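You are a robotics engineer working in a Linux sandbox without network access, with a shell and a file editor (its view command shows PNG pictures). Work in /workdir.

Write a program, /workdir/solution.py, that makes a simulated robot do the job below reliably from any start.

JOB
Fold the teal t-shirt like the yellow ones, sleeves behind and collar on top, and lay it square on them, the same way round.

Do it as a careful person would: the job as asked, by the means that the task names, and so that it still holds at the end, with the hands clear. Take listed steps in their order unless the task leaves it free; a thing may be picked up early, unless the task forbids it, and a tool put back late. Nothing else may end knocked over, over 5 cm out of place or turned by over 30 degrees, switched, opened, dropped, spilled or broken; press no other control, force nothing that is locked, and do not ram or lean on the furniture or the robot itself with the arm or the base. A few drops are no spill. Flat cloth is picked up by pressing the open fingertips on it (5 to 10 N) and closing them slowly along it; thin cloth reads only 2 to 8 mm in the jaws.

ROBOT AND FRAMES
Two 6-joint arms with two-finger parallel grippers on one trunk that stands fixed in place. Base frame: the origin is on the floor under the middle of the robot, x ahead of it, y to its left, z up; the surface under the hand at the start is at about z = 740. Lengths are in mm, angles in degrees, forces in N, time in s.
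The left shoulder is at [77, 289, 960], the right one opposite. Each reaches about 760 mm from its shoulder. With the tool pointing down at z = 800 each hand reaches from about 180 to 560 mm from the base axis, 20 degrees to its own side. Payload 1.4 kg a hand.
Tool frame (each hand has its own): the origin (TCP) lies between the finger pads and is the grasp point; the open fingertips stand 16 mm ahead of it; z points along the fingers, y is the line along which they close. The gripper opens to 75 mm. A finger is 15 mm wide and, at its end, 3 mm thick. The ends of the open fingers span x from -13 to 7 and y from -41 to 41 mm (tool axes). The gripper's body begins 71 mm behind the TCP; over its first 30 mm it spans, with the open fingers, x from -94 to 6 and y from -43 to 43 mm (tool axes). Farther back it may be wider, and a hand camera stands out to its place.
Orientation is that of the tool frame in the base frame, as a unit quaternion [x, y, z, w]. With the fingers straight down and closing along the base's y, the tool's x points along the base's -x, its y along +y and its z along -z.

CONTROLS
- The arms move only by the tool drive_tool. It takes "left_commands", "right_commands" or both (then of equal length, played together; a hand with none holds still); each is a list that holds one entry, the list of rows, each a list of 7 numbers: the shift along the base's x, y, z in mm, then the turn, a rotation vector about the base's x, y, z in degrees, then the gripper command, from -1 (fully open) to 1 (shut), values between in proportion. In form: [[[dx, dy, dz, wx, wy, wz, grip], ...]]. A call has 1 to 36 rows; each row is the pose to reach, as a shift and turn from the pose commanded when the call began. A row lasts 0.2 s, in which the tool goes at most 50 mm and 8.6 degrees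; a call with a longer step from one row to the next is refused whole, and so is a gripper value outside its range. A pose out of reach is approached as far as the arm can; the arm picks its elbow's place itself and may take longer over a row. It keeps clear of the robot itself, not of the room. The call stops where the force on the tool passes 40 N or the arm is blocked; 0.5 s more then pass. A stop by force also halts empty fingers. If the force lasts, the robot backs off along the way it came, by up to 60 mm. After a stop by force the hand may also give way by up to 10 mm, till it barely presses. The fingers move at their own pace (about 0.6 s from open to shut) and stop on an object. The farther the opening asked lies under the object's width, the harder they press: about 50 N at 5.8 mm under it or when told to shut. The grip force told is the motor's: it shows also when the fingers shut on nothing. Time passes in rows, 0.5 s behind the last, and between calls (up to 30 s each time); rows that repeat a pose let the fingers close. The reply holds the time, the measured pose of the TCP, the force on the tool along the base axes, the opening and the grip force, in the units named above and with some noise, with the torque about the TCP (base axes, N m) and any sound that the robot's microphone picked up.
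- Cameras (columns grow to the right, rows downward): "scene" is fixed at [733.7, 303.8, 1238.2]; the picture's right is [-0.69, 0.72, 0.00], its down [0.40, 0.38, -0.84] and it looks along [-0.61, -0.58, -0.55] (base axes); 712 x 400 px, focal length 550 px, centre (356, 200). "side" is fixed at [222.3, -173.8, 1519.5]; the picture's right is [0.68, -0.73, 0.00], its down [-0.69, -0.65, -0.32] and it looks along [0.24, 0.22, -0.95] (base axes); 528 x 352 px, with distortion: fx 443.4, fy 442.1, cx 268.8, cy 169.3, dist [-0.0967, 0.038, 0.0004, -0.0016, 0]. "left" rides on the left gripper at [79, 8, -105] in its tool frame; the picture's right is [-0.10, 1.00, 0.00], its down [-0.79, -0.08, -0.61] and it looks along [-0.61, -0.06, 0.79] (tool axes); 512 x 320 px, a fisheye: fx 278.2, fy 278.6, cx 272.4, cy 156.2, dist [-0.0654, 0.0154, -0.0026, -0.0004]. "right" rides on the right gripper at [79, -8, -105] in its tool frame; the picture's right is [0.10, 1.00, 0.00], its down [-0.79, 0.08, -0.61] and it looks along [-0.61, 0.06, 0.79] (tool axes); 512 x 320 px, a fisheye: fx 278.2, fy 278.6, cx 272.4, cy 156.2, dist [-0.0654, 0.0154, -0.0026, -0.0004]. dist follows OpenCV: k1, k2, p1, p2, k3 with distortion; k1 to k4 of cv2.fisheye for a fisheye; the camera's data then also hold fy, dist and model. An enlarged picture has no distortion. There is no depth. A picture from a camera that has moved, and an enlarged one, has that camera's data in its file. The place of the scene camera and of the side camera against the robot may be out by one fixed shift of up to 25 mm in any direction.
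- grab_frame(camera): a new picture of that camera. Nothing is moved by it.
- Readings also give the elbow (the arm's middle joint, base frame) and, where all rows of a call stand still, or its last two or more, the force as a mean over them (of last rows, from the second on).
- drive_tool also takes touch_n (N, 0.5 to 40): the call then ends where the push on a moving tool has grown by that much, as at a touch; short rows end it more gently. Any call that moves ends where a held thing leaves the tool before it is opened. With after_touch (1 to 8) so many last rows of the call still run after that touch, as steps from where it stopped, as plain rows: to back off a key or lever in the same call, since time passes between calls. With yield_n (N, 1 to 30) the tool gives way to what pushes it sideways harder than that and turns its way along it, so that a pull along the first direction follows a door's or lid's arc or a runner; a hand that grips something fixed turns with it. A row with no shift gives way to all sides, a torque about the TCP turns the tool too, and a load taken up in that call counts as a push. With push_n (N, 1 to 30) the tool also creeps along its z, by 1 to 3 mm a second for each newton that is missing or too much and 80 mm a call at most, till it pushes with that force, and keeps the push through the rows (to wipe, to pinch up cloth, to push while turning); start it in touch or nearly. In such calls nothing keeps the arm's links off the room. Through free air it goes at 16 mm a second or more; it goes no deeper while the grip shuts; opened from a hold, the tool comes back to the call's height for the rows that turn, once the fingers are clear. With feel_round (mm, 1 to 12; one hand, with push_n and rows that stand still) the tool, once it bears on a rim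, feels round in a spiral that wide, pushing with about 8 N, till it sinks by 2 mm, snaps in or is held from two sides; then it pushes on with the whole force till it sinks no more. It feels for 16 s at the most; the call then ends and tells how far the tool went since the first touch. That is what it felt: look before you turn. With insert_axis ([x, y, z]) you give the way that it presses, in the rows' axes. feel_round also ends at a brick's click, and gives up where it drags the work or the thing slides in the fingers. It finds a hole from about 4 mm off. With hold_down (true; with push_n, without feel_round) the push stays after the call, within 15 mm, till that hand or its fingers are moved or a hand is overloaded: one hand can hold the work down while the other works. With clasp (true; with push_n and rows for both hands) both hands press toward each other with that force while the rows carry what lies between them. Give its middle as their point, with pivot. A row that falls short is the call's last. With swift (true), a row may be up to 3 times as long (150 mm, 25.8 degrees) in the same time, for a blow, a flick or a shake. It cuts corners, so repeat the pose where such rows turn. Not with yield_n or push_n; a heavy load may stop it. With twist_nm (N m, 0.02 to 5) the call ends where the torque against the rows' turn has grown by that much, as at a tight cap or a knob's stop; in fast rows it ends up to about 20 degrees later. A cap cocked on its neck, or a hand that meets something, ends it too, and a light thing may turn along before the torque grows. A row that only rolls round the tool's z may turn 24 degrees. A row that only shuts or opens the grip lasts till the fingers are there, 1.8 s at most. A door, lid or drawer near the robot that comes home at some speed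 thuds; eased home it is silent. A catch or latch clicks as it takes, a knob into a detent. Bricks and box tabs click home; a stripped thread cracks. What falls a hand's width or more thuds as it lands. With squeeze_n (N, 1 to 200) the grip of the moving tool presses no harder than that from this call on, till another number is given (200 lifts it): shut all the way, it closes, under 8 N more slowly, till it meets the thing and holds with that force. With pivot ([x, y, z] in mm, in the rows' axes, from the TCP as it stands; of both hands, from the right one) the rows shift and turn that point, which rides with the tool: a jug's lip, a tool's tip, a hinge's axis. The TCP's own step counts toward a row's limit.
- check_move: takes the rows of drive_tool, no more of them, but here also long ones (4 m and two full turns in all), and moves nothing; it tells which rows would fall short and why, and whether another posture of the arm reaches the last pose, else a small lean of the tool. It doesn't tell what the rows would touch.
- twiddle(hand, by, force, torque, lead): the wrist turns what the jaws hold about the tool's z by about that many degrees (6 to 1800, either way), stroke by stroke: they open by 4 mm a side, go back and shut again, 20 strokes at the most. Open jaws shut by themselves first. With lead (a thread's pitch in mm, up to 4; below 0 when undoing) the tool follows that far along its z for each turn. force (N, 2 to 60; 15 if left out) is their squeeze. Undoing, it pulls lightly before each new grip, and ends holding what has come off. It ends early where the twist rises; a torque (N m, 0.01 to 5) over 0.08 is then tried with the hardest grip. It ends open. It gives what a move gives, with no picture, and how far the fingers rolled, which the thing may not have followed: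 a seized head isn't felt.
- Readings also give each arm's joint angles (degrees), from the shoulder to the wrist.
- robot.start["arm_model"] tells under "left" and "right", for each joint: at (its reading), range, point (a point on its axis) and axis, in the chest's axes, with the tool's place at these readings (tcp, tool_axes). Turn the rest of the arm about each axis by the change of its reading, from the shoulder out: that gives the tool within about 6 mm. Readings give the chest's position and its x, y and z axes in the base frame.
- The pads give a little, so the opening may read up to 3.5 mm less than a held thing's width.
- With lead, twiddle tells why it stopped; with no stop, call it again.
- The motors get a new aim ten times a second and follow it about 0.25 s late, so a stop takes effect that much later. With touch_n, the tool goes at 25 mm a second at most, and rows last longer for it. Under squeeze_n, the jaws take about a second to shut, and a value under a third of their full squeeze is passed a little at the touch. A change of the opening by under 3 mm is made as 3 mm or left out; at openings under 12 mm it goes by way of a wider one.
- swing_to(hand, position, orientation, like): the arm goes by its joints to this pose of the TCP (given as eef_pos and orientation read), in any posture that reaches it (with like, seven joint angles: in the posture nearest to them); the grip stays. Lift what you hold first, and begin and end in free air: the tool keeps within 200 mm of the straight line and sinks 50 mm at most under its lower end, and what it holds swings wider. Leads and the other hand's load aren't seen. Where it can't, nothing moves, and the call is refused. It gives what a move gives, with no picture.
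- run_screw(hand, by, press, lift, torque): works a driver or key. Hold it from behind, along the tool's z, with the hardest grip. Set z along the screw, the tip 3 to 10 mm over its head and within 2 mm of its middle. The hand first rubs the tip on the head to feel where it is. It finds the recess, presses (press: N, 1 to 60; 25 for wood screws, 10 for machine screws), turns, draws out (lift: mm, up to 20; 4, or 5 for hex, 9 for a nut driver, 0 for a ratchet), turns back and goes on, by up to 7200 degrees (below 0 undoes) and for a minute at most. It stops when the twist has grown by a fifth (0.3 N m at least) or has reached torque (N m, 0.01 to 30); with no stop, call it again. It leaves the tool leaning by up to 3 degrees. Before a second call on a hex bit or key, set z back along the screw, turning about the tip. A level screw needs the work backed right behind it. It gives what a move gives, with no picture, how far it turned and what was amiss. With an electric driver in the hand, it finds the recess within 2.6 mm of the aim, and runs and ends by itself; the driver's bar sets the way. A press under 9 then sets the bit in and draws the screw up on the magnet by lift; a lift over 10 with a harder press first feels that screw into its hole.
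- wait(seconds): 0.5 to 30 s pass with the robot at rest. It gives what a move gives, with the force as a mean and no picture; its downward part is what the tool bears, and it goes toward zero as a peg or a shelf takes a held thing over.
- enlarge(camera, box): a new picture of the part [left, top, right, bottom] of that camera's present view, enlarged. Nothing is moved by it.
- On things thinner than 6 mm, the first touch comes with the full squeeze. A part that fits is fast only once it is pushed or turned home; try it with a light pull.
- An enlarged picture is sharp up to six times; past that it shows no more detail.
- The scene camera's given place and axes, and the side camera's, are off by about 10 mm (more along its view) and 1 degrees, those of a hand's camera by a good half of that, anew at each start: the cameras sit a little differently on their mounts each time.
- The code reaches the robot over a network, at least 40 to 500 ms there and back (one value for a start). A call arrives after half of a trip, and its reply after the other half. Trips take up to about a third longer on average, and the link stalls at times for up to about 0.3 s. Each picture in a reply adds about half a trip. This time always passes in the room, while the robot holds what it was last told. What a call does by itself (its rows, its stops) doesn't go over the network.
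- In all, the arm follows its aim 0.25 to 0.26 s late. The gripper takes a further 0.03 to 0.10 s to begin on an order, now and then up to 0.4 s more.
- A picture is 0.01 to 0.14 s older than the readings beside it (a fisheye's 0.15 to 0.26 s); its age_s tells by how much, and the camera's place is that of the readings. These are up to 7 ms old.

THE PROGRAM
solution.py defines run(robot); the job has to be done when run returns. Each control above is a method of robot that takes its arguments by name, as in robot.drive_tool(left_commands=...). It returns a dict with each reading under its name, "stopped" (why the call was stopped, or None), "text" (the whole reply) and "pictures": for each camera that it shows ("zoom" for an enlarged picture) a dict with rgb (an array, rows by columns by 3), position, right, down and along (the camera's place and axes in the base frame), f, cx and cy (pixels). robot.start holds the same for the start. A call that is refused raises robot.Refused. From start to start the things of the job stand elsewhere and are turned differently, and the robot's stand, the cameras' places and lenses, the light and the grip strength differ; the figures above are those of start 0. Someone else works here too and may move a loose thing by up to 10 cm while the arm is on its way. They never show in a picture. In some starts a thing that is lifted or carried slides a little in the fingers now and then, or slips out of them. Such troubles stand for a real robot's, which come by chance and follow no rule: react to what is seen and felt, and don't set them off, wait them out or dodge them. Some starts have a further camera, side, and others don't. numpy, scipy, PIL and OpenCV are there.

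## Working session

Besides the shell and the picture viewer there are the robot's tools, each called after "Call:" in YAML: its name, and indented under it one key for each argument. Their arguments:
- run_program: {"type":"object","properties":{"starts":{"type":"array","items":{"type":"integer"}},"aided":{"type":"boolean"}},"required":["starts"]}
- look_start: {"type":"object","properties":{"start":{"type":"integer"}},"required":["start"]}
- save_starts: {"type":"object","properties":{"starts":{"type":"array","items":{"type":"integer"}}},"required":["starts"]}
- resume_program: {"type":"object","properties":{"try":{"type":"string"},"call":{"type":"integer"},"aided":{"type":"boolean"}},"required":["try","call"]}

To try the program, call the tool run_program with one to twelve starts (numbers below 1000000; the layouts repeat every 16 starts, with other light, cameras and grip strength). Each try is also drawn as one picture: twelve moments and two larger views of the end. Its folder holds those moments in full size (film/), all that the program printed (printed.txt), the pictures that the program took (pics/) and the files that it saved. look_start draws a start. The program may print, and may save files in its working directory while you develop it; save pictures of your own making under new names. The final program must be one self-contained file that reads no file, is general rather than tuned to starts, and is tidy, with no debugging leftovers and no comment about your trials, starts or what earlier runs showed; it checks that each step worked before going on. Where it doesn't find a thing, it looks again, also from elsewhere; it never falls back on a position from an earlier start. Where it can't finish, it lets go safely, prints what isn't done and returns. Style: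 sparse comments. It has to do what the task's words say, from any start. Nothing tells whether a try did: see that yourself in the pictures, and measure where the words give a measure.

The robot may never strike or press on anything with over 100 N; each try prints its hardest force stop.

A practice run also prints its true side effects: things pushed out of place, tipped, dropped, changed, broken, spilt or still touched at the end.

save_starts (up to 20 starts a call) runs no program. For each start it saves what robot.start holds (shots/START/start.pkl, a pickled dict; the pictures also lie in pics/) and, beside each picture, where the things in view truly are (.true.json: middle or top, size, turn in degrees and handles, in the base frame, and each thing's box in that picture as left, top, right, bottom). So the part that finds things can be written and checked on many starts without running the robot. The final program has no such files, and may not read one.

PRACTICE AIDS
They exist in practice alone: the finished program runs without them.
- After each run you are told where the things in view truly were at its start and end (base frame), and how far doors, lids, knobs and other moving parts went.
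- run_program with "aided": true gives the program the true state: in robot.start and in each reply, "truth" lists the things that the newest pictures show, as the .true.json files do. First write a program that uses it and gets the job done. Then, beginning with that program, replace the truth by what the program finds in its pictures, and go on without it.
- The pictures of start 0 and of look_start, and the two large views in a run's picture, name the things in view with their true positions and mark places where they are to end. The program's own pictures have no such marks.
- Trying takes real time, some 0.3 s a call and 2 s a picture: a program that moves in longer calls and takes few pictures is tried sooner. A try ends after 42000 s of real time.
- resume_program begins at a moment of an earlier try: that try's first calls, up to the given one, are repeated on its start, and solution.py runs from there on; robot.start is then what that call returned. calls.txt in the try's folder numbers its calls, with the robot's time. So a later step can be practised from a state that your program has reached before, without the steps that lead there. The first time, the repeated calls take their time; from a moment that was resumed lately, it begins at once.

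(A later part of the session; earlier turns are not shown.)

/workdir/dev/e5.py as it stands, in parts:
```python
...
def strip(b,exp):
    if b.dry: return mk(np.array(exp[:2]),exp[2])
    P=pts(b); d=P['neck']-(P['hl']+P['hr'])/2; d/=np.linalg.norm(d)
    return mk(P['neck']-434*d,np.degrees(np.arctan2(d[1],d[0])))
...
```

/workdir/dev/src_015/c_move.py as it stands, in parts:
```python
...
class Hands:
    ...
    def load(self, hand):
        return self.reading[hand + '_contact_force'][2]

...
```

View /tmp/m16.png

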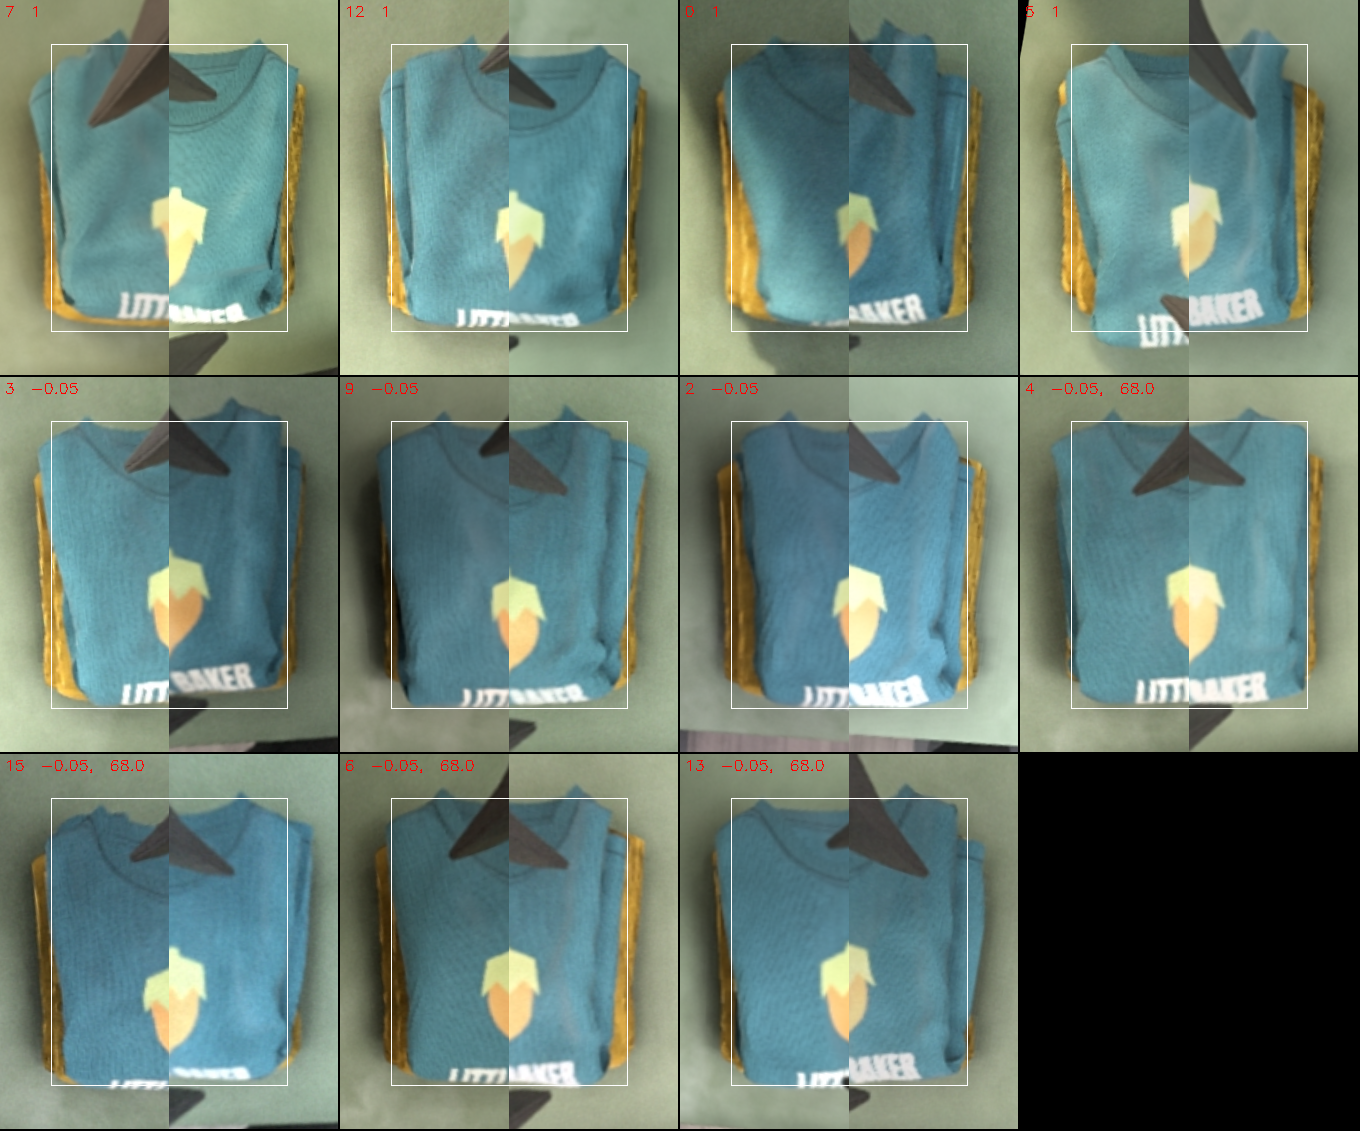

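View /tmp/m.png

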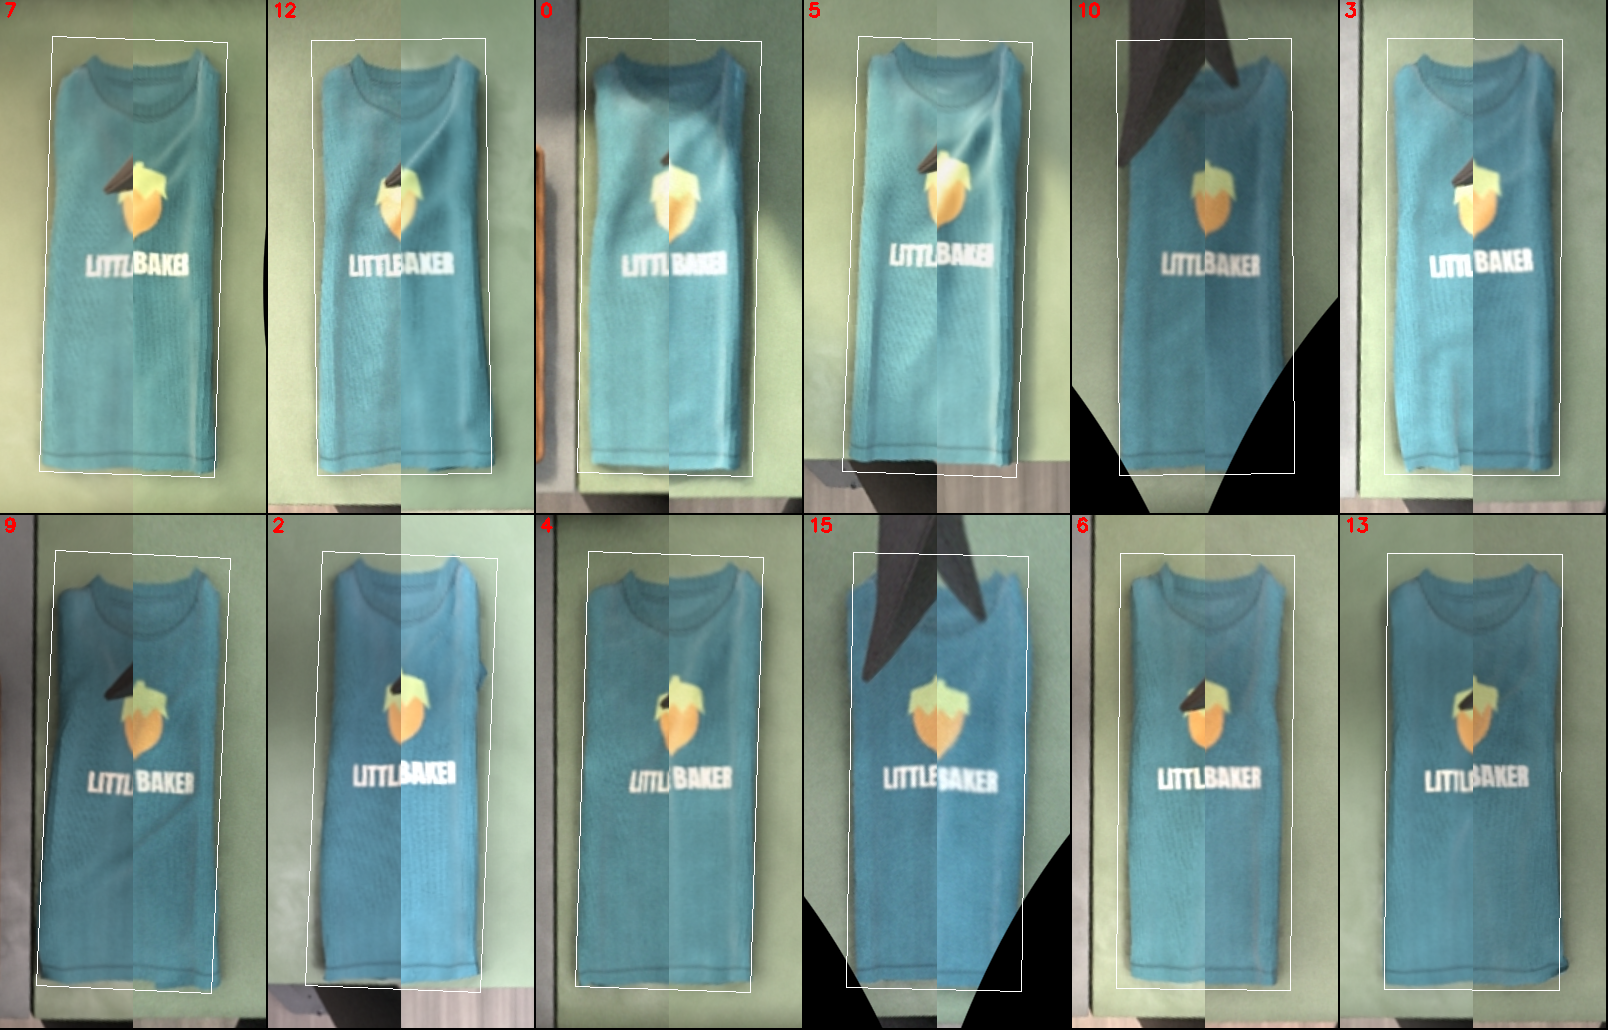

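```bash
cd /workdir/runs; tail -8 016_start10/calls.txt | cut -c1-400; grep -h "reach" 01[2456]_start*/log.txt | cut -c1-260 | head -30; grep -h "check_stack<" 016_start*/log.txt | cut -c1-200; grep -h "FOUND the narrowed" -B3 016_start{10,15}/log.txt | cut -c1-250
```

```text
101 204.8 s drive_tool
102 205.1 s grab_frame
103 205.7 s grab_frame
104 208.0 s drive_tool
105 210.3 s drive_tool
106 212.4 s drive_tool
107 212.8 s grab_frame
108 213.3 s grab_frame
[61] push<push rows=9 t=122.6 real=1761 | r [237, -307, 751] e=[8, 15, -1] F=[2, -4, -2] w=54.0  right hand out of reach, approached as far as the arm can
[105] check_stack<run rows=8 t=210.3 real=4328 | l [318, 8, 952] e=[-2, -9, -8] F=[-6, 6, -3] w=74.9 | r [329, -225, 957] e=[9, 7, -3] F=[-3, -1, -2] w=74.9  left hand out of reach, approached as far as the arm can
[92] check_stack<run rows=9 t=155.3 real=3713 | l [350, -14, 963] e=[3, -1, 3] F=[-6, 6, -3] w=74.9 | r [348, -264, 958] e=[1, -1, -2] F=[-6, -3, -3] w=74.5  
[105] check_stack<run rows=8 t=210.3 real=4328 | l [318, 8, 952] e=[-2, -9, -8] F=[-6, 6, -3] w=74.9 | r [329, -225, 957] e=[9, 7, -3] F=[-3, -1, -2] w=74.9  left hand out of reach, approached as far 
[86] check_stack<run rows=8 t=148.7 real=3816 | l [382, 7, 960] e=[5, -4, 1] F=[-7, 8, -5] w=75.0 | r [380, -237, 961] e=[4, 3, 1] F=[-7, -1, -3] w=74.8  
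[99] check_stack<run rows=8 t=169.4 real=3810 | l [339, 0, 962] e=[5, -3, 2] F=[-7, 7, -4] w=74.8 | r [338, -247, 959] e=[3, 0, -1] F=[-5, -4, -3] w=74.8  
[102] check_stack<run rows=8 t=157.5 real=3810 | l [335, 12, 961] e=[5, -3, 1] F=[-7, 7, -5] w=74.5 | r [331, -234, 958] e=[2, 1, -2] F=[-7, -2, -4] w=74.9  
[86] check_stack<run rows=9 t=151.6 real=3913 | l [369, 17, 962] e=[1, -1, 2] F=[-8, 7, -5] w=75.0 | r [370, -231, 962] e=[2, 2, 2] F=[-7, -1, -3] w=75.0  
[93] check_stack<run rows=8 t=160.9 real=3718 | l [334, 8, 961] e=[3, -4, 1] F=[-7, 8, -4] w=74.9 | r [333, -237, 959] e=[2, 1, -1] F=[-6, -3, -3] w=74.6  
[93] check_stack<run rows=8 t=193.3 real=4242 | l [339, 14, 960] e=[3, -2, 0] F=[-6, 8, -4] w=74.9 | r [339, -233, 958] e=[3, 1, -2] F=[-6, -1, -4] w=74.9  
[93] check_stack<run rows=10 t=166.7 real=4059 | l [429, 38, 963] e=[2, -2, 3] F=[-9, 7, -5] w=74.9 | r [429, -208, 960] e=[3, 2, 0] F=[-7, -3, -4] w=74.9  
[86] check_stack<run rows=8 t=151.0 real=4102 | l [356, 9, 960] e=[2, -4, 0] F=[-7, 8, -4] w=74.9 | r [355, -236, 958] e=[2, 1, -2] F=[-7, -2, -3] w=75.0  
[93] check_stack<run rows=8 t=191.1 real=4346 | l [305, 17, 960] e=[2, -2, 0] F=[-6, 8, -4] w=75.0 | r [305, -229, 959] e=[2, 2, -1] F=[-6, -2, -3] w=75.0  
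[86] check_stack<run rows=8 t=175.1 real=4212 | l [347, -22, 962] e=[4, -1, 2] F=[-8, 9, -4] w=75.0 | r [343, -272, 959] e=[0, -1, -1] F=[-6, -1, -4] w=75.0  
[62] slide<bring_shirt rows=32 t=126.8 real=2876 | l [576, 212, 814] e=[-1, 0, -3] F=[11, -2, 0] w=75.0 | r [315, 69, 816] e=[2, 1, -1] F=[4, 4, -2] w=74.6  
[63] find<find_shirt rows=21 t=132.0 real=2894 | l [425, 265, 959] e=[0, -2, -1] F=[8, -1, 1] w=75.0 | r [425, 16, 961] e=[0, -1, 1] F=[9, 7, 4] w=74.6  
[66] find<find_shirt rows=7 t=135.5 real=2911 | l [391, 268, 988] e=[1, 0, -2] F=[0, -1, -4] w=75.0 | r [397, 24, 988] e=[7, 7, -2] F=[4, 4, 0] w=74.6  
   FOUND the narrowed shirt shirt hem=[234. 137.] yaw=-0.9 mid=[463. 146.] 0.4 edges=[[102, 99, 100], [91, 68, 69]] match=0.79
--
[59] slide<bring_shirt rows=32 t=92.0 real=2514 | l [577, 213, 811] e=[1, 1, -6] F=[12, -2, -1] w=75.1 | r [314, 67, 814] e=[2, 0, -3] F=[4, 4, -2] w=74.5  
[60] find<find_shirt rows=20 t=96.8 real=2532 | l [426, 260, 958] e=[1, 0, -1] F=[7, -1, 2] w=75.1 | r [425, 7, 955] e=[0, -1, -5] F=[7, 7, 2] w=74.5  
[63] find<find_shirt rows=7 t=99.1 real=2545 | l [391, 261, 989] e=[1, 0, -1] F=[-1, -1, -4] w=75.1 | r [390, 8, 988] e=[0, 0, -2] F=[7, 8, 4] w=74.5  
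   FOUND the narrowed shirt shirt hem=[240. 151.] yaw=-1.2 mid=[469. 149.] -1.0 edges=[[88, 92, 97], [82, 90, 88]] match=0.83
```

```bash
cd /workdir/runs; cat 016_start10/log.txt | cut -c1-250 | grep -v TRUTH | head -120
```

```text
start 10 0.0 {'FAR_END': -0.05}
[1] survey<run rows=5 t=2.4 real=6 | l [327, 196, 840] e=[-3, 1, 0] F=[0, 1, 3] w=75.0 | r [327, -106, 839] e=[-3, -1, -1] F=[0, 1, 2] w=75.0  
[4] survey<run rows=10 t=6.4 real=20 | l [349, 174, 834] e=[-1, 0, -1] F=[7, -2, 0] w=75.0 | r [348, -86, 834] e=[-2, 0, -1] F=[6, 4, 0] w=75.0  
[7] survey<run rows=15 t=11.6 real=37 | l [561, 165, 833] e=[1, 1, 3] F=[-11, 3, -1] w=75.0 | r [560, -74, 835] e=[0, 2, 5] F=[-11, -4, -1] w=75.0  
[10] survey<run rows=9 t=15.4 real=49 | l [449, 195, 831] e=[-1, 1, -4] F=[8, -1, -1] w=75.0 | r [448, -107, 830] e=[-2, -1, -5] F=[4, 2, -2] w=75.0  
[13] survey<run rows=5 t=18.4 real=59 | l [299, 172, 849] e=[-1, -2, -1] F=[4, -2, -2] w=75.0 | r [300, -81, 848] e=[0, 5, -2] F=[4, 4, -1] w=75.0  
[16] survey<run rows=6 t=21.7 real=70 | l [405, 224, 962] e=[5, -1, 2] F=[-7, 1, -3] w=75.0 | r [403, -132, 962] e=[3, 4, 2] F=[-7, -4, -3] w=75.0  
   SURVEY shirt hem=[190.  84.] yaw=0.2 mid=[419.  85.] 0.2 edges=[[300, 300, 300], [300, 300, 300]] match=0.92 pile [ 322. -286.] 1.1 lower=[ 6.  6. -3.] upper=None match=1.00 [[0.1, 0.1, 0.6, 0.8, 0.5, -2.4, 0.7, 0.6, 0.4, -0.2, -0.1, 0.0, 2.6, -3.
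[19] hover<hover_over_shirt rows=17 t=32.3 real=104 | l [530, 200, 830] e=[1, -1, 1] F=[-12, 2, -1] w=75.0 | r [301, -33, 826] e=[1, -3, -3] F=[4, 2, 0] w=75.0  
      hover shirt hem=[191.  88.] yaw=0.1 mid=[420.  88.] 0.1 edges=[[300, 300, 300], [300, 300, 300]] match=1.00
[22] press<slide rows=7 t=35.8 real=171 | l [527, 200, 743] e=[-2, 0, 0] F=[4, -2, 9] w=74.9 | r [295, -35, 743] e=[-5, -4, 0] F=[-2, -2, 8] w=74.9  
[23] slide<bring_shirt rows=32 t=43.4 real=549 | l [344, 329, 813] e=[2, 2, -1] F=[0, 0, -3] w=75.0 | r [586, -99, 812] e=[-2, -2, -2] F=[11, 4, 0] w=75.0  
[24] find<find_shirt rows=20 t=48.4 real=562 | l [432, 305, 962] e=[2, -1, 2] F=[-2, 1, -2] w=75.0 | r [458, -40, 962] e=[28, 24, 2] F=[-10, -9, -8] w=75.0  
   FOUND the open shirt shirt hem=[ 418. -117.] yaw=82.9 mid=[446. 111.] 82.9 edges=[[300, 300, 300], [300, 300, 300]] match=0.85
[27] hover<hover_over_shirt rows=5 t=51.5 real=574 | l [377, 294, 828] e=[-2, 0, -1] F=[2, 1, 2] w=48.2 | r [343, -78, 827] e=[2, -2, -2] F=[5, 4, 0] w=48.2  
      hover shirt hem=[ 425. -116.] yaw=84.1 mid=[449. 112.] 84.1 edges=[[300, 300, 300], [300, 300, 300]] match=0.65
[30] press<pinch rows=8 t=55.1 real=627 | l [376, 294, 744] e=[-4, 1, 1] F=[-2, 0, 9] w=48.2 | r [338, -80, 742] e=[-3, -4, -1] F=[-1, -1, 9] w=48.2  
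[31] pinch<fold_near_side rows=6 t=62.8 real=1156 | l [380, 295, 744] e=[0, 2, 2] F=[-3, 0, 10] w=3.5 | r [340, -82, 743] e=[-1, -5, 1] F=[-2, -3, 6] w=3.7  
[32] carry<fold rows=13 t=66.5 real=1396 | l [540, 285, 925] e=[-1, -2, -3] F=[-1, 0, -2] w=3.4 | r [550, -86, 933] e=[1, 5, 5] F=[-7, -6, -3] w=3.6  
[33] carry<fold rows=15 t=70.6 real=1632 | l [292, 286, 750] e=[1, -1, -2] F=[1, 1, 6] w=3.4 | r [300, -92, 753] e=[1, -1, 1] F=[1, 0, 4] w=3.6  
[34] let_go<fold_near_side rows=6 t=72.7 real=1706 | l [288, 276, 857] e=[15, -11, 9] F=[1, 2, -3] w=25.4 | r [285, -80, 851] e=[6, 11, 5] F=[1, -1, -2] w=24.6  
[35] find<find_shirt rows=6 t=74.8 real=1714 | l [348, 294, 960] e=[3, -2, 0] F=[-5, 0, -4] w=74.9 | r [347, -73, 961] e=[2, 1, 1] F=[-6, -5, -3] w=74.6  
   FOUND the shirt with one side folded shirt hem=[ 378. -112.] yaw=92.3 mid=[369. 117.] 92.3 edges=[[83, 84, 80], [300, 300, 300]] match=0.94
[38] hover<hover_over_shirt rows=6 t=78.1 real=1731 | l [453, 293, 829] e=[-1, -1, 0] F=[-6, 0, 0] w=47.9 | r [462, -77, 828] e=[3, 1, -1] F=[-6, -5, -1] w=47.9  
      hover shirt hem=[ 378. -111.] yaw=91.8 mid=[371. 118.] 91.8 edges=[[87, 91, 91], [300, 300, 300]] match=0.90
[41] press<pinch rows=7 t=81.6 real=1794 | l [451, 293, 744] e=[-3, 0, 1] F=[-2, 0, 8] w=47.9 | r [455, -79, 741] e=[-3, 0, -2] F=[-3, 0, 7] w=47.9  
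[42] pinch<fold_far_side rows=6 t=83.7 real=1916 | l [441, 290, 745] e=[11, -2, 2] F=[6, 0, 1] w=4.0 | r [440, -78, 744] e=[5, 2, 1] F=[8, 3, 2] w=3.6  
[43] carry<fold rows=12 t=87.0 real=2084 | l [298, 286, 910] e=[4, -4, 0] F=[4, 0, 1] w=4.0 | r [318, -85, 894] e=[2, 3, 0] F=[4, 4, 1] w=3.5  
[44] carry<fold rows=11 t=90.1 real=2235 | l [464, 296, 753] e=[2, -1, 1] F=[-8, 0, 1] w=4.0 | r [468, -78, 752] e=[1, 4, 1] F=[-8, -5, 1] w=3.5  
[45] let_go<fold_far_side rows=6 t=92.2 real=2330 | l [478, 295, 851] e=[10, -3, -1] F=[0, -1, -2] w=25.0 | r [477, -77, 845] e=[5, 5, -5] F=[0, 1, -2] w=24.5  
[46] find<find_shirt rows=6 t=94.3 real=2339 | l [336, 303, 964] e=[0, 1, 4] F=[4, 0, 2] w=75.0 | r [332, -74, 966] e=[-4, -6, 6] F=[4, 3, 3] w=74.6  
[49] find<find_shirt rows=6 t=97.6 real=2355 | l [301, 303, 992] e=[-1, 1, 2] F=[-1, -1, -4] w=75.0 | r [303, -67, 989] e=[2, 1, -1] F=[2, 0, -2] w=74.6  
   FOUND the shirt with both sides folded shirt hem=[ 397. -112.] yaw=89.1 mid=[401. 117.] 88.7 edges=[[93, 85, 79], [89, 85, 81]] match=0.75
[52] hover<hover_over_shirt rows=15 t=102.9 real=2378 | l [427, 231, 834] e=[2, 0, 2] F=[-7, 2, 0] w=75.0 | r [426, 19, 812] e=[48, 46, -20] F=[-14, -11, -5] w=74.6  
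      hover shirt hem=[ 410. -118.] yaw=90.8 mid=[404. 111.] 91.3 edges=[[94, 88, 86], [94, 80, 79]] match=0.57
[55] find<find_shirt rows=21 t=109.1 real=2405 | l [366, 301, 959] e=[0, -1, -1] F=[6, -1, 2] w=75.0 | r [368, -69, 959] e=[2, -1, -1] F=[6, 4, 3] w=74.6  
   FOUND the shirt shirt hem=[ 400. -107.] yaw=88.9 mid=[402. 122.] 89.3 edges=[[88, 88, 86], [89, 81, 79]] match=0.93
[58] hover<hover_over_shirt rows=21 t=115.8 real=2432 | l [426, 236, 830] e=[1, -1, -2] F=[0, 0, 2] w=75.0 | r [405, 3, 823] e=[25, 26, -9] F=[-12, -10, -3] w=74.6  
      hover shirt hem=[ 401. -107.] yaw=91.0 mid=[398. 122.] 89.4 edges=[[93, 86, 75], [84, 86, 90]] match=0.69
[61] press<slide rows=7 t=119.3 real=2500 | l [418, 236, 747] e=[-7, 0, 1] F=[-2, -1, 9] w=74.9 | r [387, -12, 743] e=[6, 11, -3] F=[-10, -9, 7] w=74.6  
[62] slide<bring_shirt rows=32 t=126.8 real=2876 | l [576, 212, 814] e=[-1, 0, -3] F=[11, -2, 0] w=75.0 | r [315, 69, 816] e=[2, 1, -1] F=[4, 4, -2] w=74.6  
[63] find<find_shirt rows=21 t=132.0 real=2894 | l [425, 265, 959] e=[0, -2, -1] F=[8, -1, 1] w=75.0 | r [425, 16, 961] e=[0, -1, 1] F=[9, 7, 4] w=74.6  
[66] find<find_shirt rows=7 t=135.5 real=2911 | l [391, 268, 988] e=[1, 0, -2] F=[0, -1, -4] w=75.0 | r [397, 24, 988] e=[7, 7, -2] F=[4, 4, 0] w=74.6  
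   FOUND the narrowed shirt shirt hem=[234. 137.] yaw=-0.9 mid=[463. 146.] 0.4 edges=[[102, 99, 100], [91, 68, 69]] match=0.79
[69] park_left<fetch_pile rows=3 t=138.3 real=2925 | l [321, 301, 954] e=[-9, 1, 4] F=[3, -1, 2] w=75.0  
[70] find<find_pile rows=11 t=141.4 real=2935 | r [291, -295, 976] e=[1, 0, 1] F=[5, 3, 2] w=74.6  
   FOUND the yellow pile pile [ 326. -288.] 1.2 lower=[ 6.  6. -3.] upper=None match=1.00
   PUSH 1.0 {'turn': -9}
[72] hover<push rows=14 t=145.7 real=2952 | r [276, -415, 872] e=[0, 0, -3] F=[2, 0, 2] w=55.3  
      hover pile [ 327. -291.] 1.1 lower=[ 6.  6. -3.] upper=None match=1.00
[74] push<push rows=9 t=149.0 real=2966 | r [276, -408, 753] e=[0, 0, 1] F=[1, -4, -2] w=55.3  
[75] push<push rows=9 t=151.7 real=2980 | r [267, -383, 751] e=[5, -6, -1] F=[-2, 3, 2] w=55.3  
[76] push<push rows=4 t=153.5 real=2985 | r [270, -385, 881] e=[8, -9, -1] F=[0, 1, -1] w=55.3  
[77] find<find_pile rows=15 t=157.4 real=2998 | r [289, -272, 975] e=[-1, 0, 0] F=[-4, -2, -4] w=75.0  
   FOUND the yellow pile pile [ 328. -266.] -7.0 lower=[ 6.  5. -3.] upper=None match=1.00
   PUSH 1.0 {'length': 167}
[79] hover<push rows=16 t=162.1 real=3018 | r [307, -390, 874] e=[-2, 0, -1] F=[0, 1, 2] w=75.0  
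      hover pile [ 332. -268.] -7.5 lower=[ 6.  5. -3.] upper=None match=1.00
[81] push<push rows=9 t=165.4 real=3032 | r [309, -384, 754] e=[-1, -1, 2] F=[2, -5, -2] w=75.0  
[82] push<push rows=17 t=169.7 real=3060 | r [327, -221, 748] e=[-4, -2, -4] F=[3, 2, -3] w=75.0  
[83] push<push rows=4 t=171.4 real=3067 | r [341, -220, 886] e=[10, -1, 4] F=[0, 1, -1] w=75.0  
[84] find<find_pile rows=15 t=175.3 real=3082 | r [290, -108, 975] e=[0, 1, 0] F=[-5, -5, -3] w=75.0  
   FOUND the yellow pile pile [ 355. -107.] -8.0 lower=[ 6.  4. -3.] upper=None match=1.00
[86] hover<hover_over_shirt rows=14 t=179.6 real=3100 | l [457, 209, 834] e=[2, 1, 1] F=[-7, 1, 0] w=66.0 | r [453, 83, 836] e=[3, -1, 3] F=[-7, -7, -1] w=66.0  
      hover shirt hem=[228. 131.] yaw=0.2 mid=[457. 144.] 0.2 edges=[[107, 94, 93], [86, 62, 73]] match=0.63
[90] hover<hover_over_shirt rows=2 t=182.7 real=3116 | l [459, 208, 835] e=[4, 0, 2] F=[-8, 0, 0] w=66.0 | r [452, 83, 836] e=[3, -1, 3] F=[-8, -8, -2] w=66.0  
      hover shirt hem=[228. 130.] yaw=-0.9 mid=[457. 144.] 0.2 edges=[[108, 99, 102], [85, 57, 64]] match=0.66
[93] press<pinch rows=7 t=187.2 real=3243 | l [453, 208, 747] e=[-2, 0, 0] F=[-2, 1, 7] w=65.8 | r [446, 82, 746] e=[-3, -2, -1] F=[0, 1, 8] w=65.8  
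[94] pinch<lay_on_pile rows=6 t=189.3 real=3369 | l [458, 206, 749] e=[-1, -2, 2] F=[-6, 1, 4] w=6.2 | r [450, 82, 748] e=[-3, -2, 1] F=[-7, -7, 3] w=6.1  
[95] carry<draw rows=23 t=194.9 real=3693 | l [650, -76, 855] e=[0, -2, 5] F=[-10, 8, 1] w=4.9 | r [630, -205, 841] e=[-5, -2, -9] F=[7, 1, -2] w=4.6  
      scene pic 97
[98] carry<draw rows=10 t=198.9 real=3918 | l [497, -56, 883] e=[0, -1, -2] F=[7, -5, -1] w=4.9 | r [483, -185, 886] e=[2, -1, 1] F=[7, 1, -1] w=4.6  
      scene pic 100
[101] carry<draw rows=19 t=204.8 real=4228 | l [282, -30, 808] e=[4, -1, 2] F=[2, 0, 3] w=4.9 | r [267, -160, 806] e=[4, -2, 0] F=[2, -2, 3] w=4.6  
      scene pic 103
[104] let_go<lay_on_pile rows=6 t=208.0 real=4322 | l [271, -22, 906] e=[6, -11, 7] F=[1, 1, -2] w=34.9 | r [254, -163, 907] e=[8, 10, 8] F=[0, 0, -1] w=35.5  
[105] check_stack<run rows=8 t=210.3 real=4328 | l [318, 8, 952] e=[-2, -9, -8] F=[-6, 6, -3] w=74.9 | r [329, -225, 957] e=[9, 7, -3] F=[-3, -1, -2] w=74.9  left hand out of reach, approached as far as the arm can
Not done: an arm did not get through (it fell short)
[106] let_go<run rows=6 t=212.4 real=4333 | l [312, 15, 1052] e=[-3, 5, 0] F=[0, 0, -1] w=74.9 | r [340, -228, 1061] e=[12, -1, 4] F=[-4, -4, -4] w=74.9  
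```

```bash
cd /workdir/runs; python3 - <<'E'
import glob,re,numpy as np
for f in sorted(glob.glob('01[2456]_start*/log.txt')):
    for l in open(f):
        if not l.startswith('['): continue
        if 'let_go' in l or 'push<push rows=4' in l: continue
        for h,e in re.findall(r'\| (\w) \[.*?\] e=(\[.*?\])',l):
            if np.linalg.norm(eval(e))>15: print(f.split('/')[0],h,l[:190].strip())
E
grep -h -E "^\[(2[34]|5[0-9])\]" 015_start10/log.txt | cut -c1-200
```

```text
012_start0 l [19] hover<hover_over_shirt rows=17 t=27.2 real=81 | l [585, 45, 843] e=[7, -4, 14] F=[-4, 0, 2] w=74.9 | r [348, -180, 829] e=[0, 0, 0] F=[4, 2, 1] w=74.9
012_start1 r [118] push<push rows=9 t=236.9 real=3012 | r [400, -16, 751] e=[10, 23, -1] F=[-7, -8, 1] w=54.6 stopped in row 3 (right hand): the force on the tool passed its limit at 40 N (the readings a
012_start10 r [24] find<find_shirt rows=20 t=48.8 real=449 | l [431, 304, 960] e=[1, -1, 0] F=[-2, 0, -4] w=75.0 | r [456, -42, 955] e=[26, 23, -5] F=[-2, -3, -7] w=75.0
012_start10 r [33] find<find_shirt rows=6 t=58.7 real=479 | l [380, 299, 990] e=[0, 2, 0] F=[0, -1, -4] w=74.6 | r [402, -50, 985] e=[23, 23, -5] F=[1, 2, -3] w=75.0
012_start10 r [36] find<find_shirt rows=8 t=62.4 real=490 | l [399, 297, 1000] e=[0, 0, 0] F=[-8, -1, -4] w=74.6 | r [419, -57, 996] e=[20, 15, -4] F=[6, 6, 2] w=75.0
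012_start2 r [70] carry<lay_on_pile rows=22 t=135.6 real=2169 | l [669, -28, 867] e=[-3, -4, 2] F=[-12, 9, 0] w=6.3 | r [682, -157, 851] e=[-5, -3, -14] F=[7, 1, -2] w=4.6
012_start3 r [115] push<push rows=17 t=191.4 real=2749 | r [385, -14, 751] e=[34, 213, -1] F=[-7, -7, 2] w=74.9 stopped in row 3 (right hand): the force on the tool passed its limit at 40 N (the readings
012_start7 r [61] push<push rows=9 t=122.6 real=1761 | r [237, -307, 751] e=[8, 15, -1] F=[2, -4, -2] w=54.0  right hand out of reach, approached as far as the arm can
014_start14 l [70] carry<lay_on_pile rows=24 t=155.3 real=2283 | l [674, -87, 850] e=[2, -4, 15] F=[-11, 7, 2] w=7.6 | r [659, -214, 824] e=[-4, -1, -11] F=[8, 2, -3] w=6.6
015_start10 r [24] find<find_shirt rows=20 t=47.7 real=401 | l [431, 304, 959] e=[1, -2, -1] F=[-1, 0, -4] w=75.0 | r [461, -39, 957] e=[31, 26, -3] F=[1, 0, -5] w=75.0
015_start10 r [97] hover<push rows=9 t=192.8 real=2758 | r [386, 35, 867] e=[16, 22, -8] F=[-8, -12, -4] w=74.9
016_start10 r [24] find<find_shirt rows=20 t=48.4 real=562 | l [432, 305, 962] e=[2, -1, 2] F=[-2, 1, -2] w=75.0 | r [458, -40, 962] e=[28, 24, 2] F=[-10, -9, -8] w=75.0
016_start10 r [52] hover<hover_over_shirt rows=15 t=102.9 real=2378 | l [427, 231, 834] e=[2, 0, 2] F=[-7, 2, 0] w=75.0 | r [426, 19, 812] e=[48, 46, -20] F=[-14, -11, -5] w=74.6
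016_start10 r [58] hover<hover_over_shirt rows=21 t=115.8 real=2432 | l [426, 236, 830] e=[1, -1, -2] F=[0, 0, 2] w=75.0 | r [405, 3, 823] e=[25, 26, -9] F=[-12, -10, -3] w=74.6
016_start5 r [83] carry<draw rows=18 t=152.5 real=3221 | l [675, 90, 856] e=[3, -9, 6] F=[-9, 4, 0] w=6.2 | r [736, -23, 865] e=[8, -5, 15] F=[-12, -5, 3] w=4.9
[23] slide<bring_shirt rows=29 t=42.7 real=389 | l [346, 229, 805] e=[4, 2, 1] F=[1, 0, -3] w=75.0 | r [587, 1, 803] e=[-1, -2, -1] F=[11, 6, 0] w=75.0  
[24] find<find_shirt rows=20 t=47.7 real=401 | l [431, 304, 959] e=[1, -2, -1] F=[-1, 0, -4] w=75.0 | r [461, -39, 957] e=[31, 26, -3] F=[1, 0, -5] w=75.0  
[50] fold<fold_far_side rows=12 t=89.3 real=1369 | l [470, 288, 753] e=[4, -1, 0] F=[-6, 0, 1] w=3.6 | r [455, -84, 755] e=[3, 4, 4] F=[-7, -5, 0] w=5.8  
[53] let_go<fold_far_side rows=6 t=92.5 real=1482 | l [480, 289, 850] e=[8, -1, -2] F=[0, 0, -1] w=24.6 | r [465, -82, 850] e=[7, 6, -1] F=[-1, 0, -2] w=24.7  
[54] find<find_shirt rows=6 t=94.6 real=1490 | l [337, 301, 962] e=[0, 2, 2] F=[5, 1, 2] w=75.0 | r [335, -69, 964] e=[-2, 1, 4] F=[4, 4, 2] w=75.0  
[57] hover<hover_over_shirt rows=20 t=101.0 real=1507 | l [354, 227, 832] e=[1, 1, 0] F=[0, 1, 2] w=75.0 | r [438, -26, 833] e=[4, 5, 1] F=[-7, -6, 0] w=75.0  
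```

View /workdir/runs/016_start10/film.png

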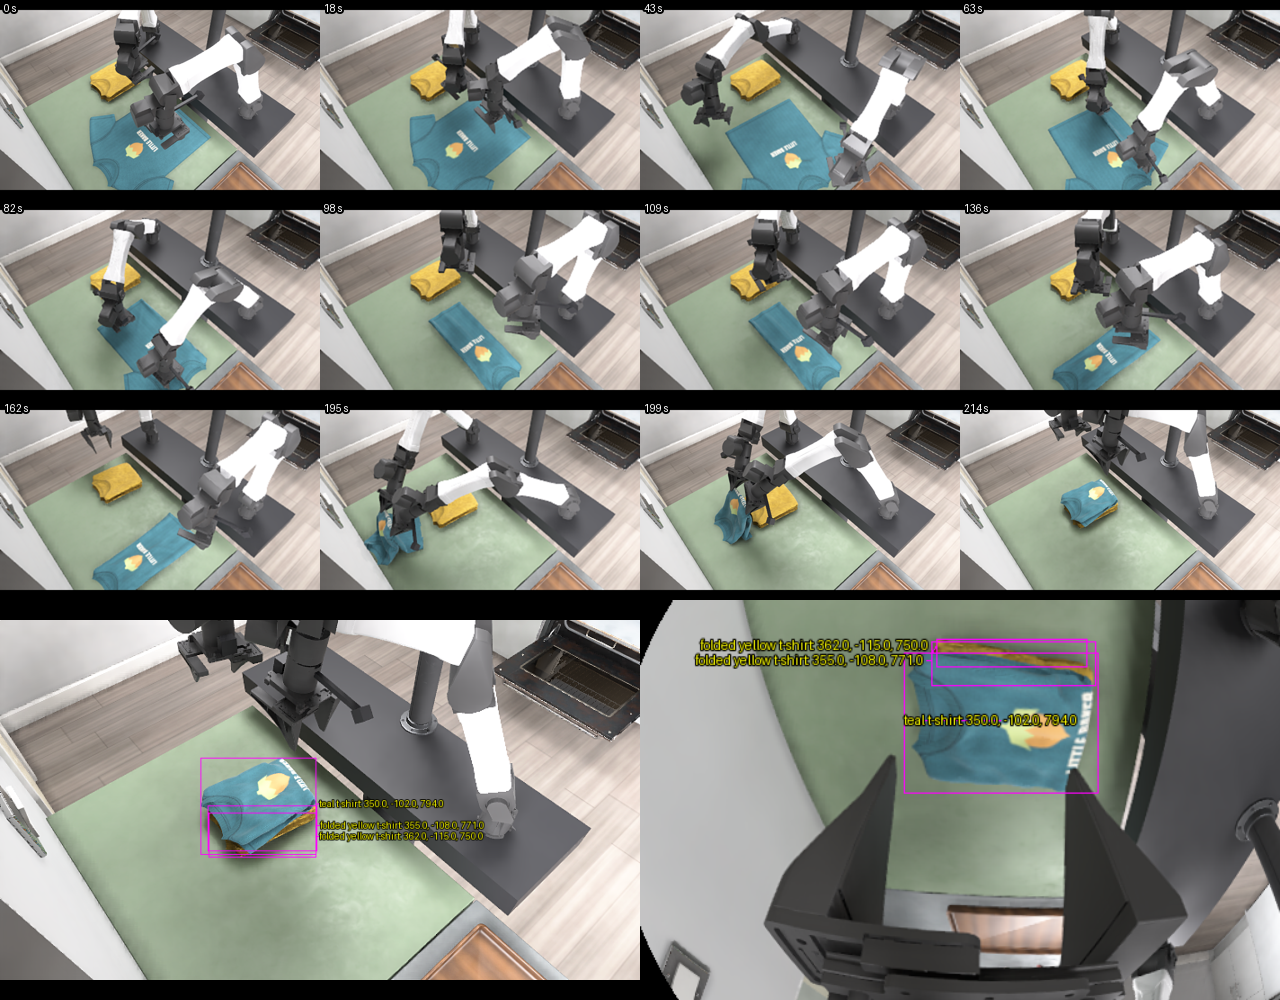

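```bash
cd /workdir; python3 - <<'E'
import pickle,glob,numpy as np
for d in sorted(glob.glob('shots/*'),key=lambda d:int(d.split('/')[1])):
    s=pickle.load(open(d+'/start.pkl','rb')); P=s['pictures']
    print(d,'scene',np.round(P['scene']['position']),'side',np.round(P['side']['position']) if 'side' in P else None,'chest',s['chest position'],s['right_elbow'],s['arm_model']['right']['point'][0],s['arm_model']['right']['range'][1])
E
sed -n 20,30p runs/016_start10/calls.txt; sed -n 50,62p runs/016_start10/calls.txt
```

```text
shots/0 scene [ 734.  304. 1238.] side [ 222. -174. 1520.] chest [0.1, -0.2, 959.9] [158.8, -275.9, 1211.0] [60.0, -300.0, -40.9] [-88.0, 118.0]
shots/1 scene [ 392.  512. 1224.] side [ 130. -155. 1493.] chest [0.0, -0.0, 960.1] [160.0, -263.8, 1210.1] [60.0, -300.0, -40.9] [-88.0, 118.0]
shots/2 scene [ 650. -252. 1373.] side [ 280.  151. 1528.] chest [0.1, 0.1, 960.0] [131.0, -228.9, 1211.1] [60.0, -300.0, -40.9] [-88.0, 118.0]
shots/3 scene [ 478. -470. 1307.] side [ 207.    4. 1528.] chest [0.1, -0.1, 960.0] [139.0, -251.9, 1214.0] [60.0, -300.0, -40.9] [-88.0, 118.0]
shots/4 scene [ 329. -520. 1284.] side [ 258.  110. 1529.] chest [-0.1, -0.1, 959.9] [112.0, -274.0, 1221.0] [60.0, -300.0, -40.9] [-88.0, 118.0]
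shots/5 scene [ 598.  531. 1299.] side [ 172.  168. 1496.] chest [-0.0, -0.2, 960.1] [137.0, -221.1, 1208.0] [60.0, -300.0, -40.9] [-88.0, 118.0]
shots/6 scene [ 378. -402. 1396.] side [ 212.   78. 1881.] chest [-0.1, -0.1, 960.0] [138.2, -253.0, 1213.9] [60.0, -300.0, -40.9] [-88.0, 118.0]
shots/7 scene [ 334. -463. 1222.] side [ 120.  160. 1511.] chest [0.0, 0.1, 959.8] [123.1, -242.0, 1215.9] [60.0, -300.0, -40.9] [-88.0, 118.0]
shots/8 scene [ 731.  268. 1382.] side [ 223.   15. 1525.] chest [-0.1, -0.1, 960.0] [123.1, -241.1, 1216.1] [60.0, -300.0, -40.9] [-88.0, 118.0]
shots/9 scene [ 539.  348. 1334.] side [ 311. -174. 1533.] chest [-0.1, 0.0, 960.0] [172.9, -286.9, 1207.1] [60.0, -300.0, -40.9] [-88.0, 118.0]
shots/10 scene [ 695.  505. 1688.] side [ 124.  130. 1515.] chest [0.1, -0.0, 959.9] [132.0, -228.1, 1211.1] [60.0, -300.0, -40.9] [-88.0, 118.0]
shots/11 scene [  61.  750. 1386.] side [ 240.  -89. 1532.] chest [-0.2, 0.0, 960.2] [113.9, -272.0, 1221.1] [60.0, -300.0, -40.9] [-88.0, 118.0]
shots/12 scene [ 133.  510. 1255.] side [ 248.  -27. 1533.] chest [0.1, -0.0, 960.0] [149.0, -242.1, 1208.9] [60.0, -300.0, -40.9] [-88.0, 118.0]
shots/13 scene [ 305.  521. 1318.] side [ 490. -125. 1501.] chest [0.0, -0.0, 959.9] [148.0, -242.9, 1210.0] [60.0, -300.0, -40.9] [-88.0, 118.0]
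shots/14 scene [ 434.  482. 1326.] side [ 465. -170. 1503.] chest [0.3, 0.1, 960.0] [142.9, -247.9, 1212.1] [60.0, -300.0, -40.9] [-88.0, 118.0]
shots/15 scene [ 268. -390. 1335.] side [ 252.  135. 1536.] chest [0.1, -0.2, 960.0] [125.9, -237.8, 1215.1] [60.0, -300.0, -40.9] [-88.0, 118.0]
shots/17 scene [ 161. -513. 1235.] side [ 167.   41. 1516.] chest [0.0, -0.0, 960.1] [142.0, -249.1, 1213.1] [60.0, -300.0, -40.9] [-88.0, 118.0]
shots/18 scene [ 376. -455. 1265.] side [ 271.  150. 1524.] chest [-0.0, -0.0, 960.0] [165.3, -223.0, 1199.9] [60.0, -300.0, -40.9] [-88.0, 118.0]
shots/21 scene [ 684.  312. 1415.] side [ 181.   -2. 1504.] chest [0.1, 0.0, 960.0] [132.0, -228.0, 1211.0] [60.0, -300.0, -40.9] [-88.0, 118.0]
shots/24 scene [ 252.  465. 1353.] side [  39.  126. 1822.] chest [0.1, 0.0, 959.9] [149.0, -242.0, 1210.1] [60.0, -300.0, -40.9] [-88.0, 118.0]
shots/33 scene [ 675.  338. 1314.] side [ 122.   91. 1494.] chest [0.0, -0.1, 960.0] [125.0, -265.0, 1219.1] [60.0, -300.0, -40.9] [-88.0, 118.0]
shots/34 scene [ 484. -359. 1375.] side [ 200.  119. 1509.] chest [-0.1, 0.1, 959.8] [163.9, -224.0, 1199.8] [60.0, -300.0, -40.9] [-88.0, 118.0]
shots/37 scene [ 166.  550. 1235.] side [ 175.   21. 1869.] chest [-0.1, 0.1, 959.9] [132.0, -227.8, 1211.0] [60.0, -300.0, -40.9] [-88.0, 118.0]
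shots/40 scene [ 385.  438. 1398.] side [ 125.  128. 1856.] chest [0.0, -0.0, 960.0] [106.9, -260.0, 1221.0] [60.0, -300.0, -40.9] [-88.0, 118.0]
shots/49 scene [ 236.  441. 1300.] side [ 268. -170. 1527.] chest [-0.0, -0.0, 960.1] [149.1, -270.9, 1213.0] [60.0, -300.0, -40.9] [-88.0, 118.0]
shots/50 scene [ 255.  544. 1268.] side [ 170.   28. 1504.] chest [-0.0, -0.1, 960.1] [164.9, -222.2, 1200.1] [60.0, -300.0, -40.9] [-88.0, 118.0]
shots/56 scene [ 161.  499. 1234.] side [ 220. -102. 1509.] chest [0.1, -0.3, 960.0] [144.1, -247.1, 1211.9] [60.0, -300.0, -40.9] [-88.0, 118.0]
shots/65 scene [ 594. -286. 1417.] side [  96.  -20. 1861.] chest [0.1, -0.1, 960.0] [167.0, -258.0, 1206.0] [60.0, -300.0, -40.9] [-88.0, 118.0]
shots/81 scene [ 203.  512. 1219.] side [ 214.  -14. 1529.] chest [0.0, 0.0, 960.1] [109.9, -274.9, 1222.0] [60.0, -300.0, -40.9] [-88.0, 118.0]
shots/97 scene [ 153. -512. 1246.] side [ 582.   62. 1489.] chest [-0.1, -0.1, 959.9] [134.9, -255.1, 1215.0] [60.0, -300.0, -40.9] [-88.0, 118.0]
shots/113 scene [ 289. -512. 1307.] side [ 203.   58. 1521.] chest [0.0, 0.1, 959.8] [115.0, -271.9, 1221.0] [60.0, -300.0, -40.9] [-88.0, 118.0]
shots/129 scene [ 487. -530. 1235.] side [ 222.   56. 1527.] chest [0.0, -0.0, 959.9] [128.0, -262.1, 1218.0] [60.0, -300.0, -40.9] [-88.0, 118.0]
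shots/145 scene [ 214. -490. 1264.] side [ 154.  135. 1504.] chest [-0.0, -0.1, 960.1] [130.0, -260.1, 1217.3] [60.0, -300.0, -40.9] [-88.0, 118.0]
shots/161 scene [ 115.  446. 1242.] side [ 132. -148. 1498.] chest [-0.1, -0.1, 960.0] [163.9, -259.9, 1208.1] [60.0, -300.0, -40.9] [-88.0, 118.0]
shots/177 scene [ 479.  474. 1304.] side [ 264.  -55. 1535.] chest [-0.0, 0.0, 960.0] [122.0, -266.1, 1218.8] [60.0, -300.0, -40.9] [-88.0, 118.0]
20 32.7 s grab_frame
21 33.2 s grab_frame
22 35.8 s drive_tool
23 43.4 s drive_tool
24 48.4 s drive_tool
25 48.8 s grab_frame
26 49.3 s grab_frame
27 51.5 s drive_tool
28 51.9 s grab_frame
29 52.4 s grab_frame
30 55.1 s drive_tool
50 98.0 s grab_frame
51 98.6 s grab_frame
52 102.9 s drive_tool
53 103.2 s grab_frame
54 103.8 s grab_frame
55 109.1 s drive_tool
56 109.5 s grab_frame
57 110.0 s grab_frame
58 115.8 s drive_tool
59 116.2 s grab_frame
60 116.7 s grab_frame
61 119.3 s drive_tool
62 126.8 s drive_tool
```

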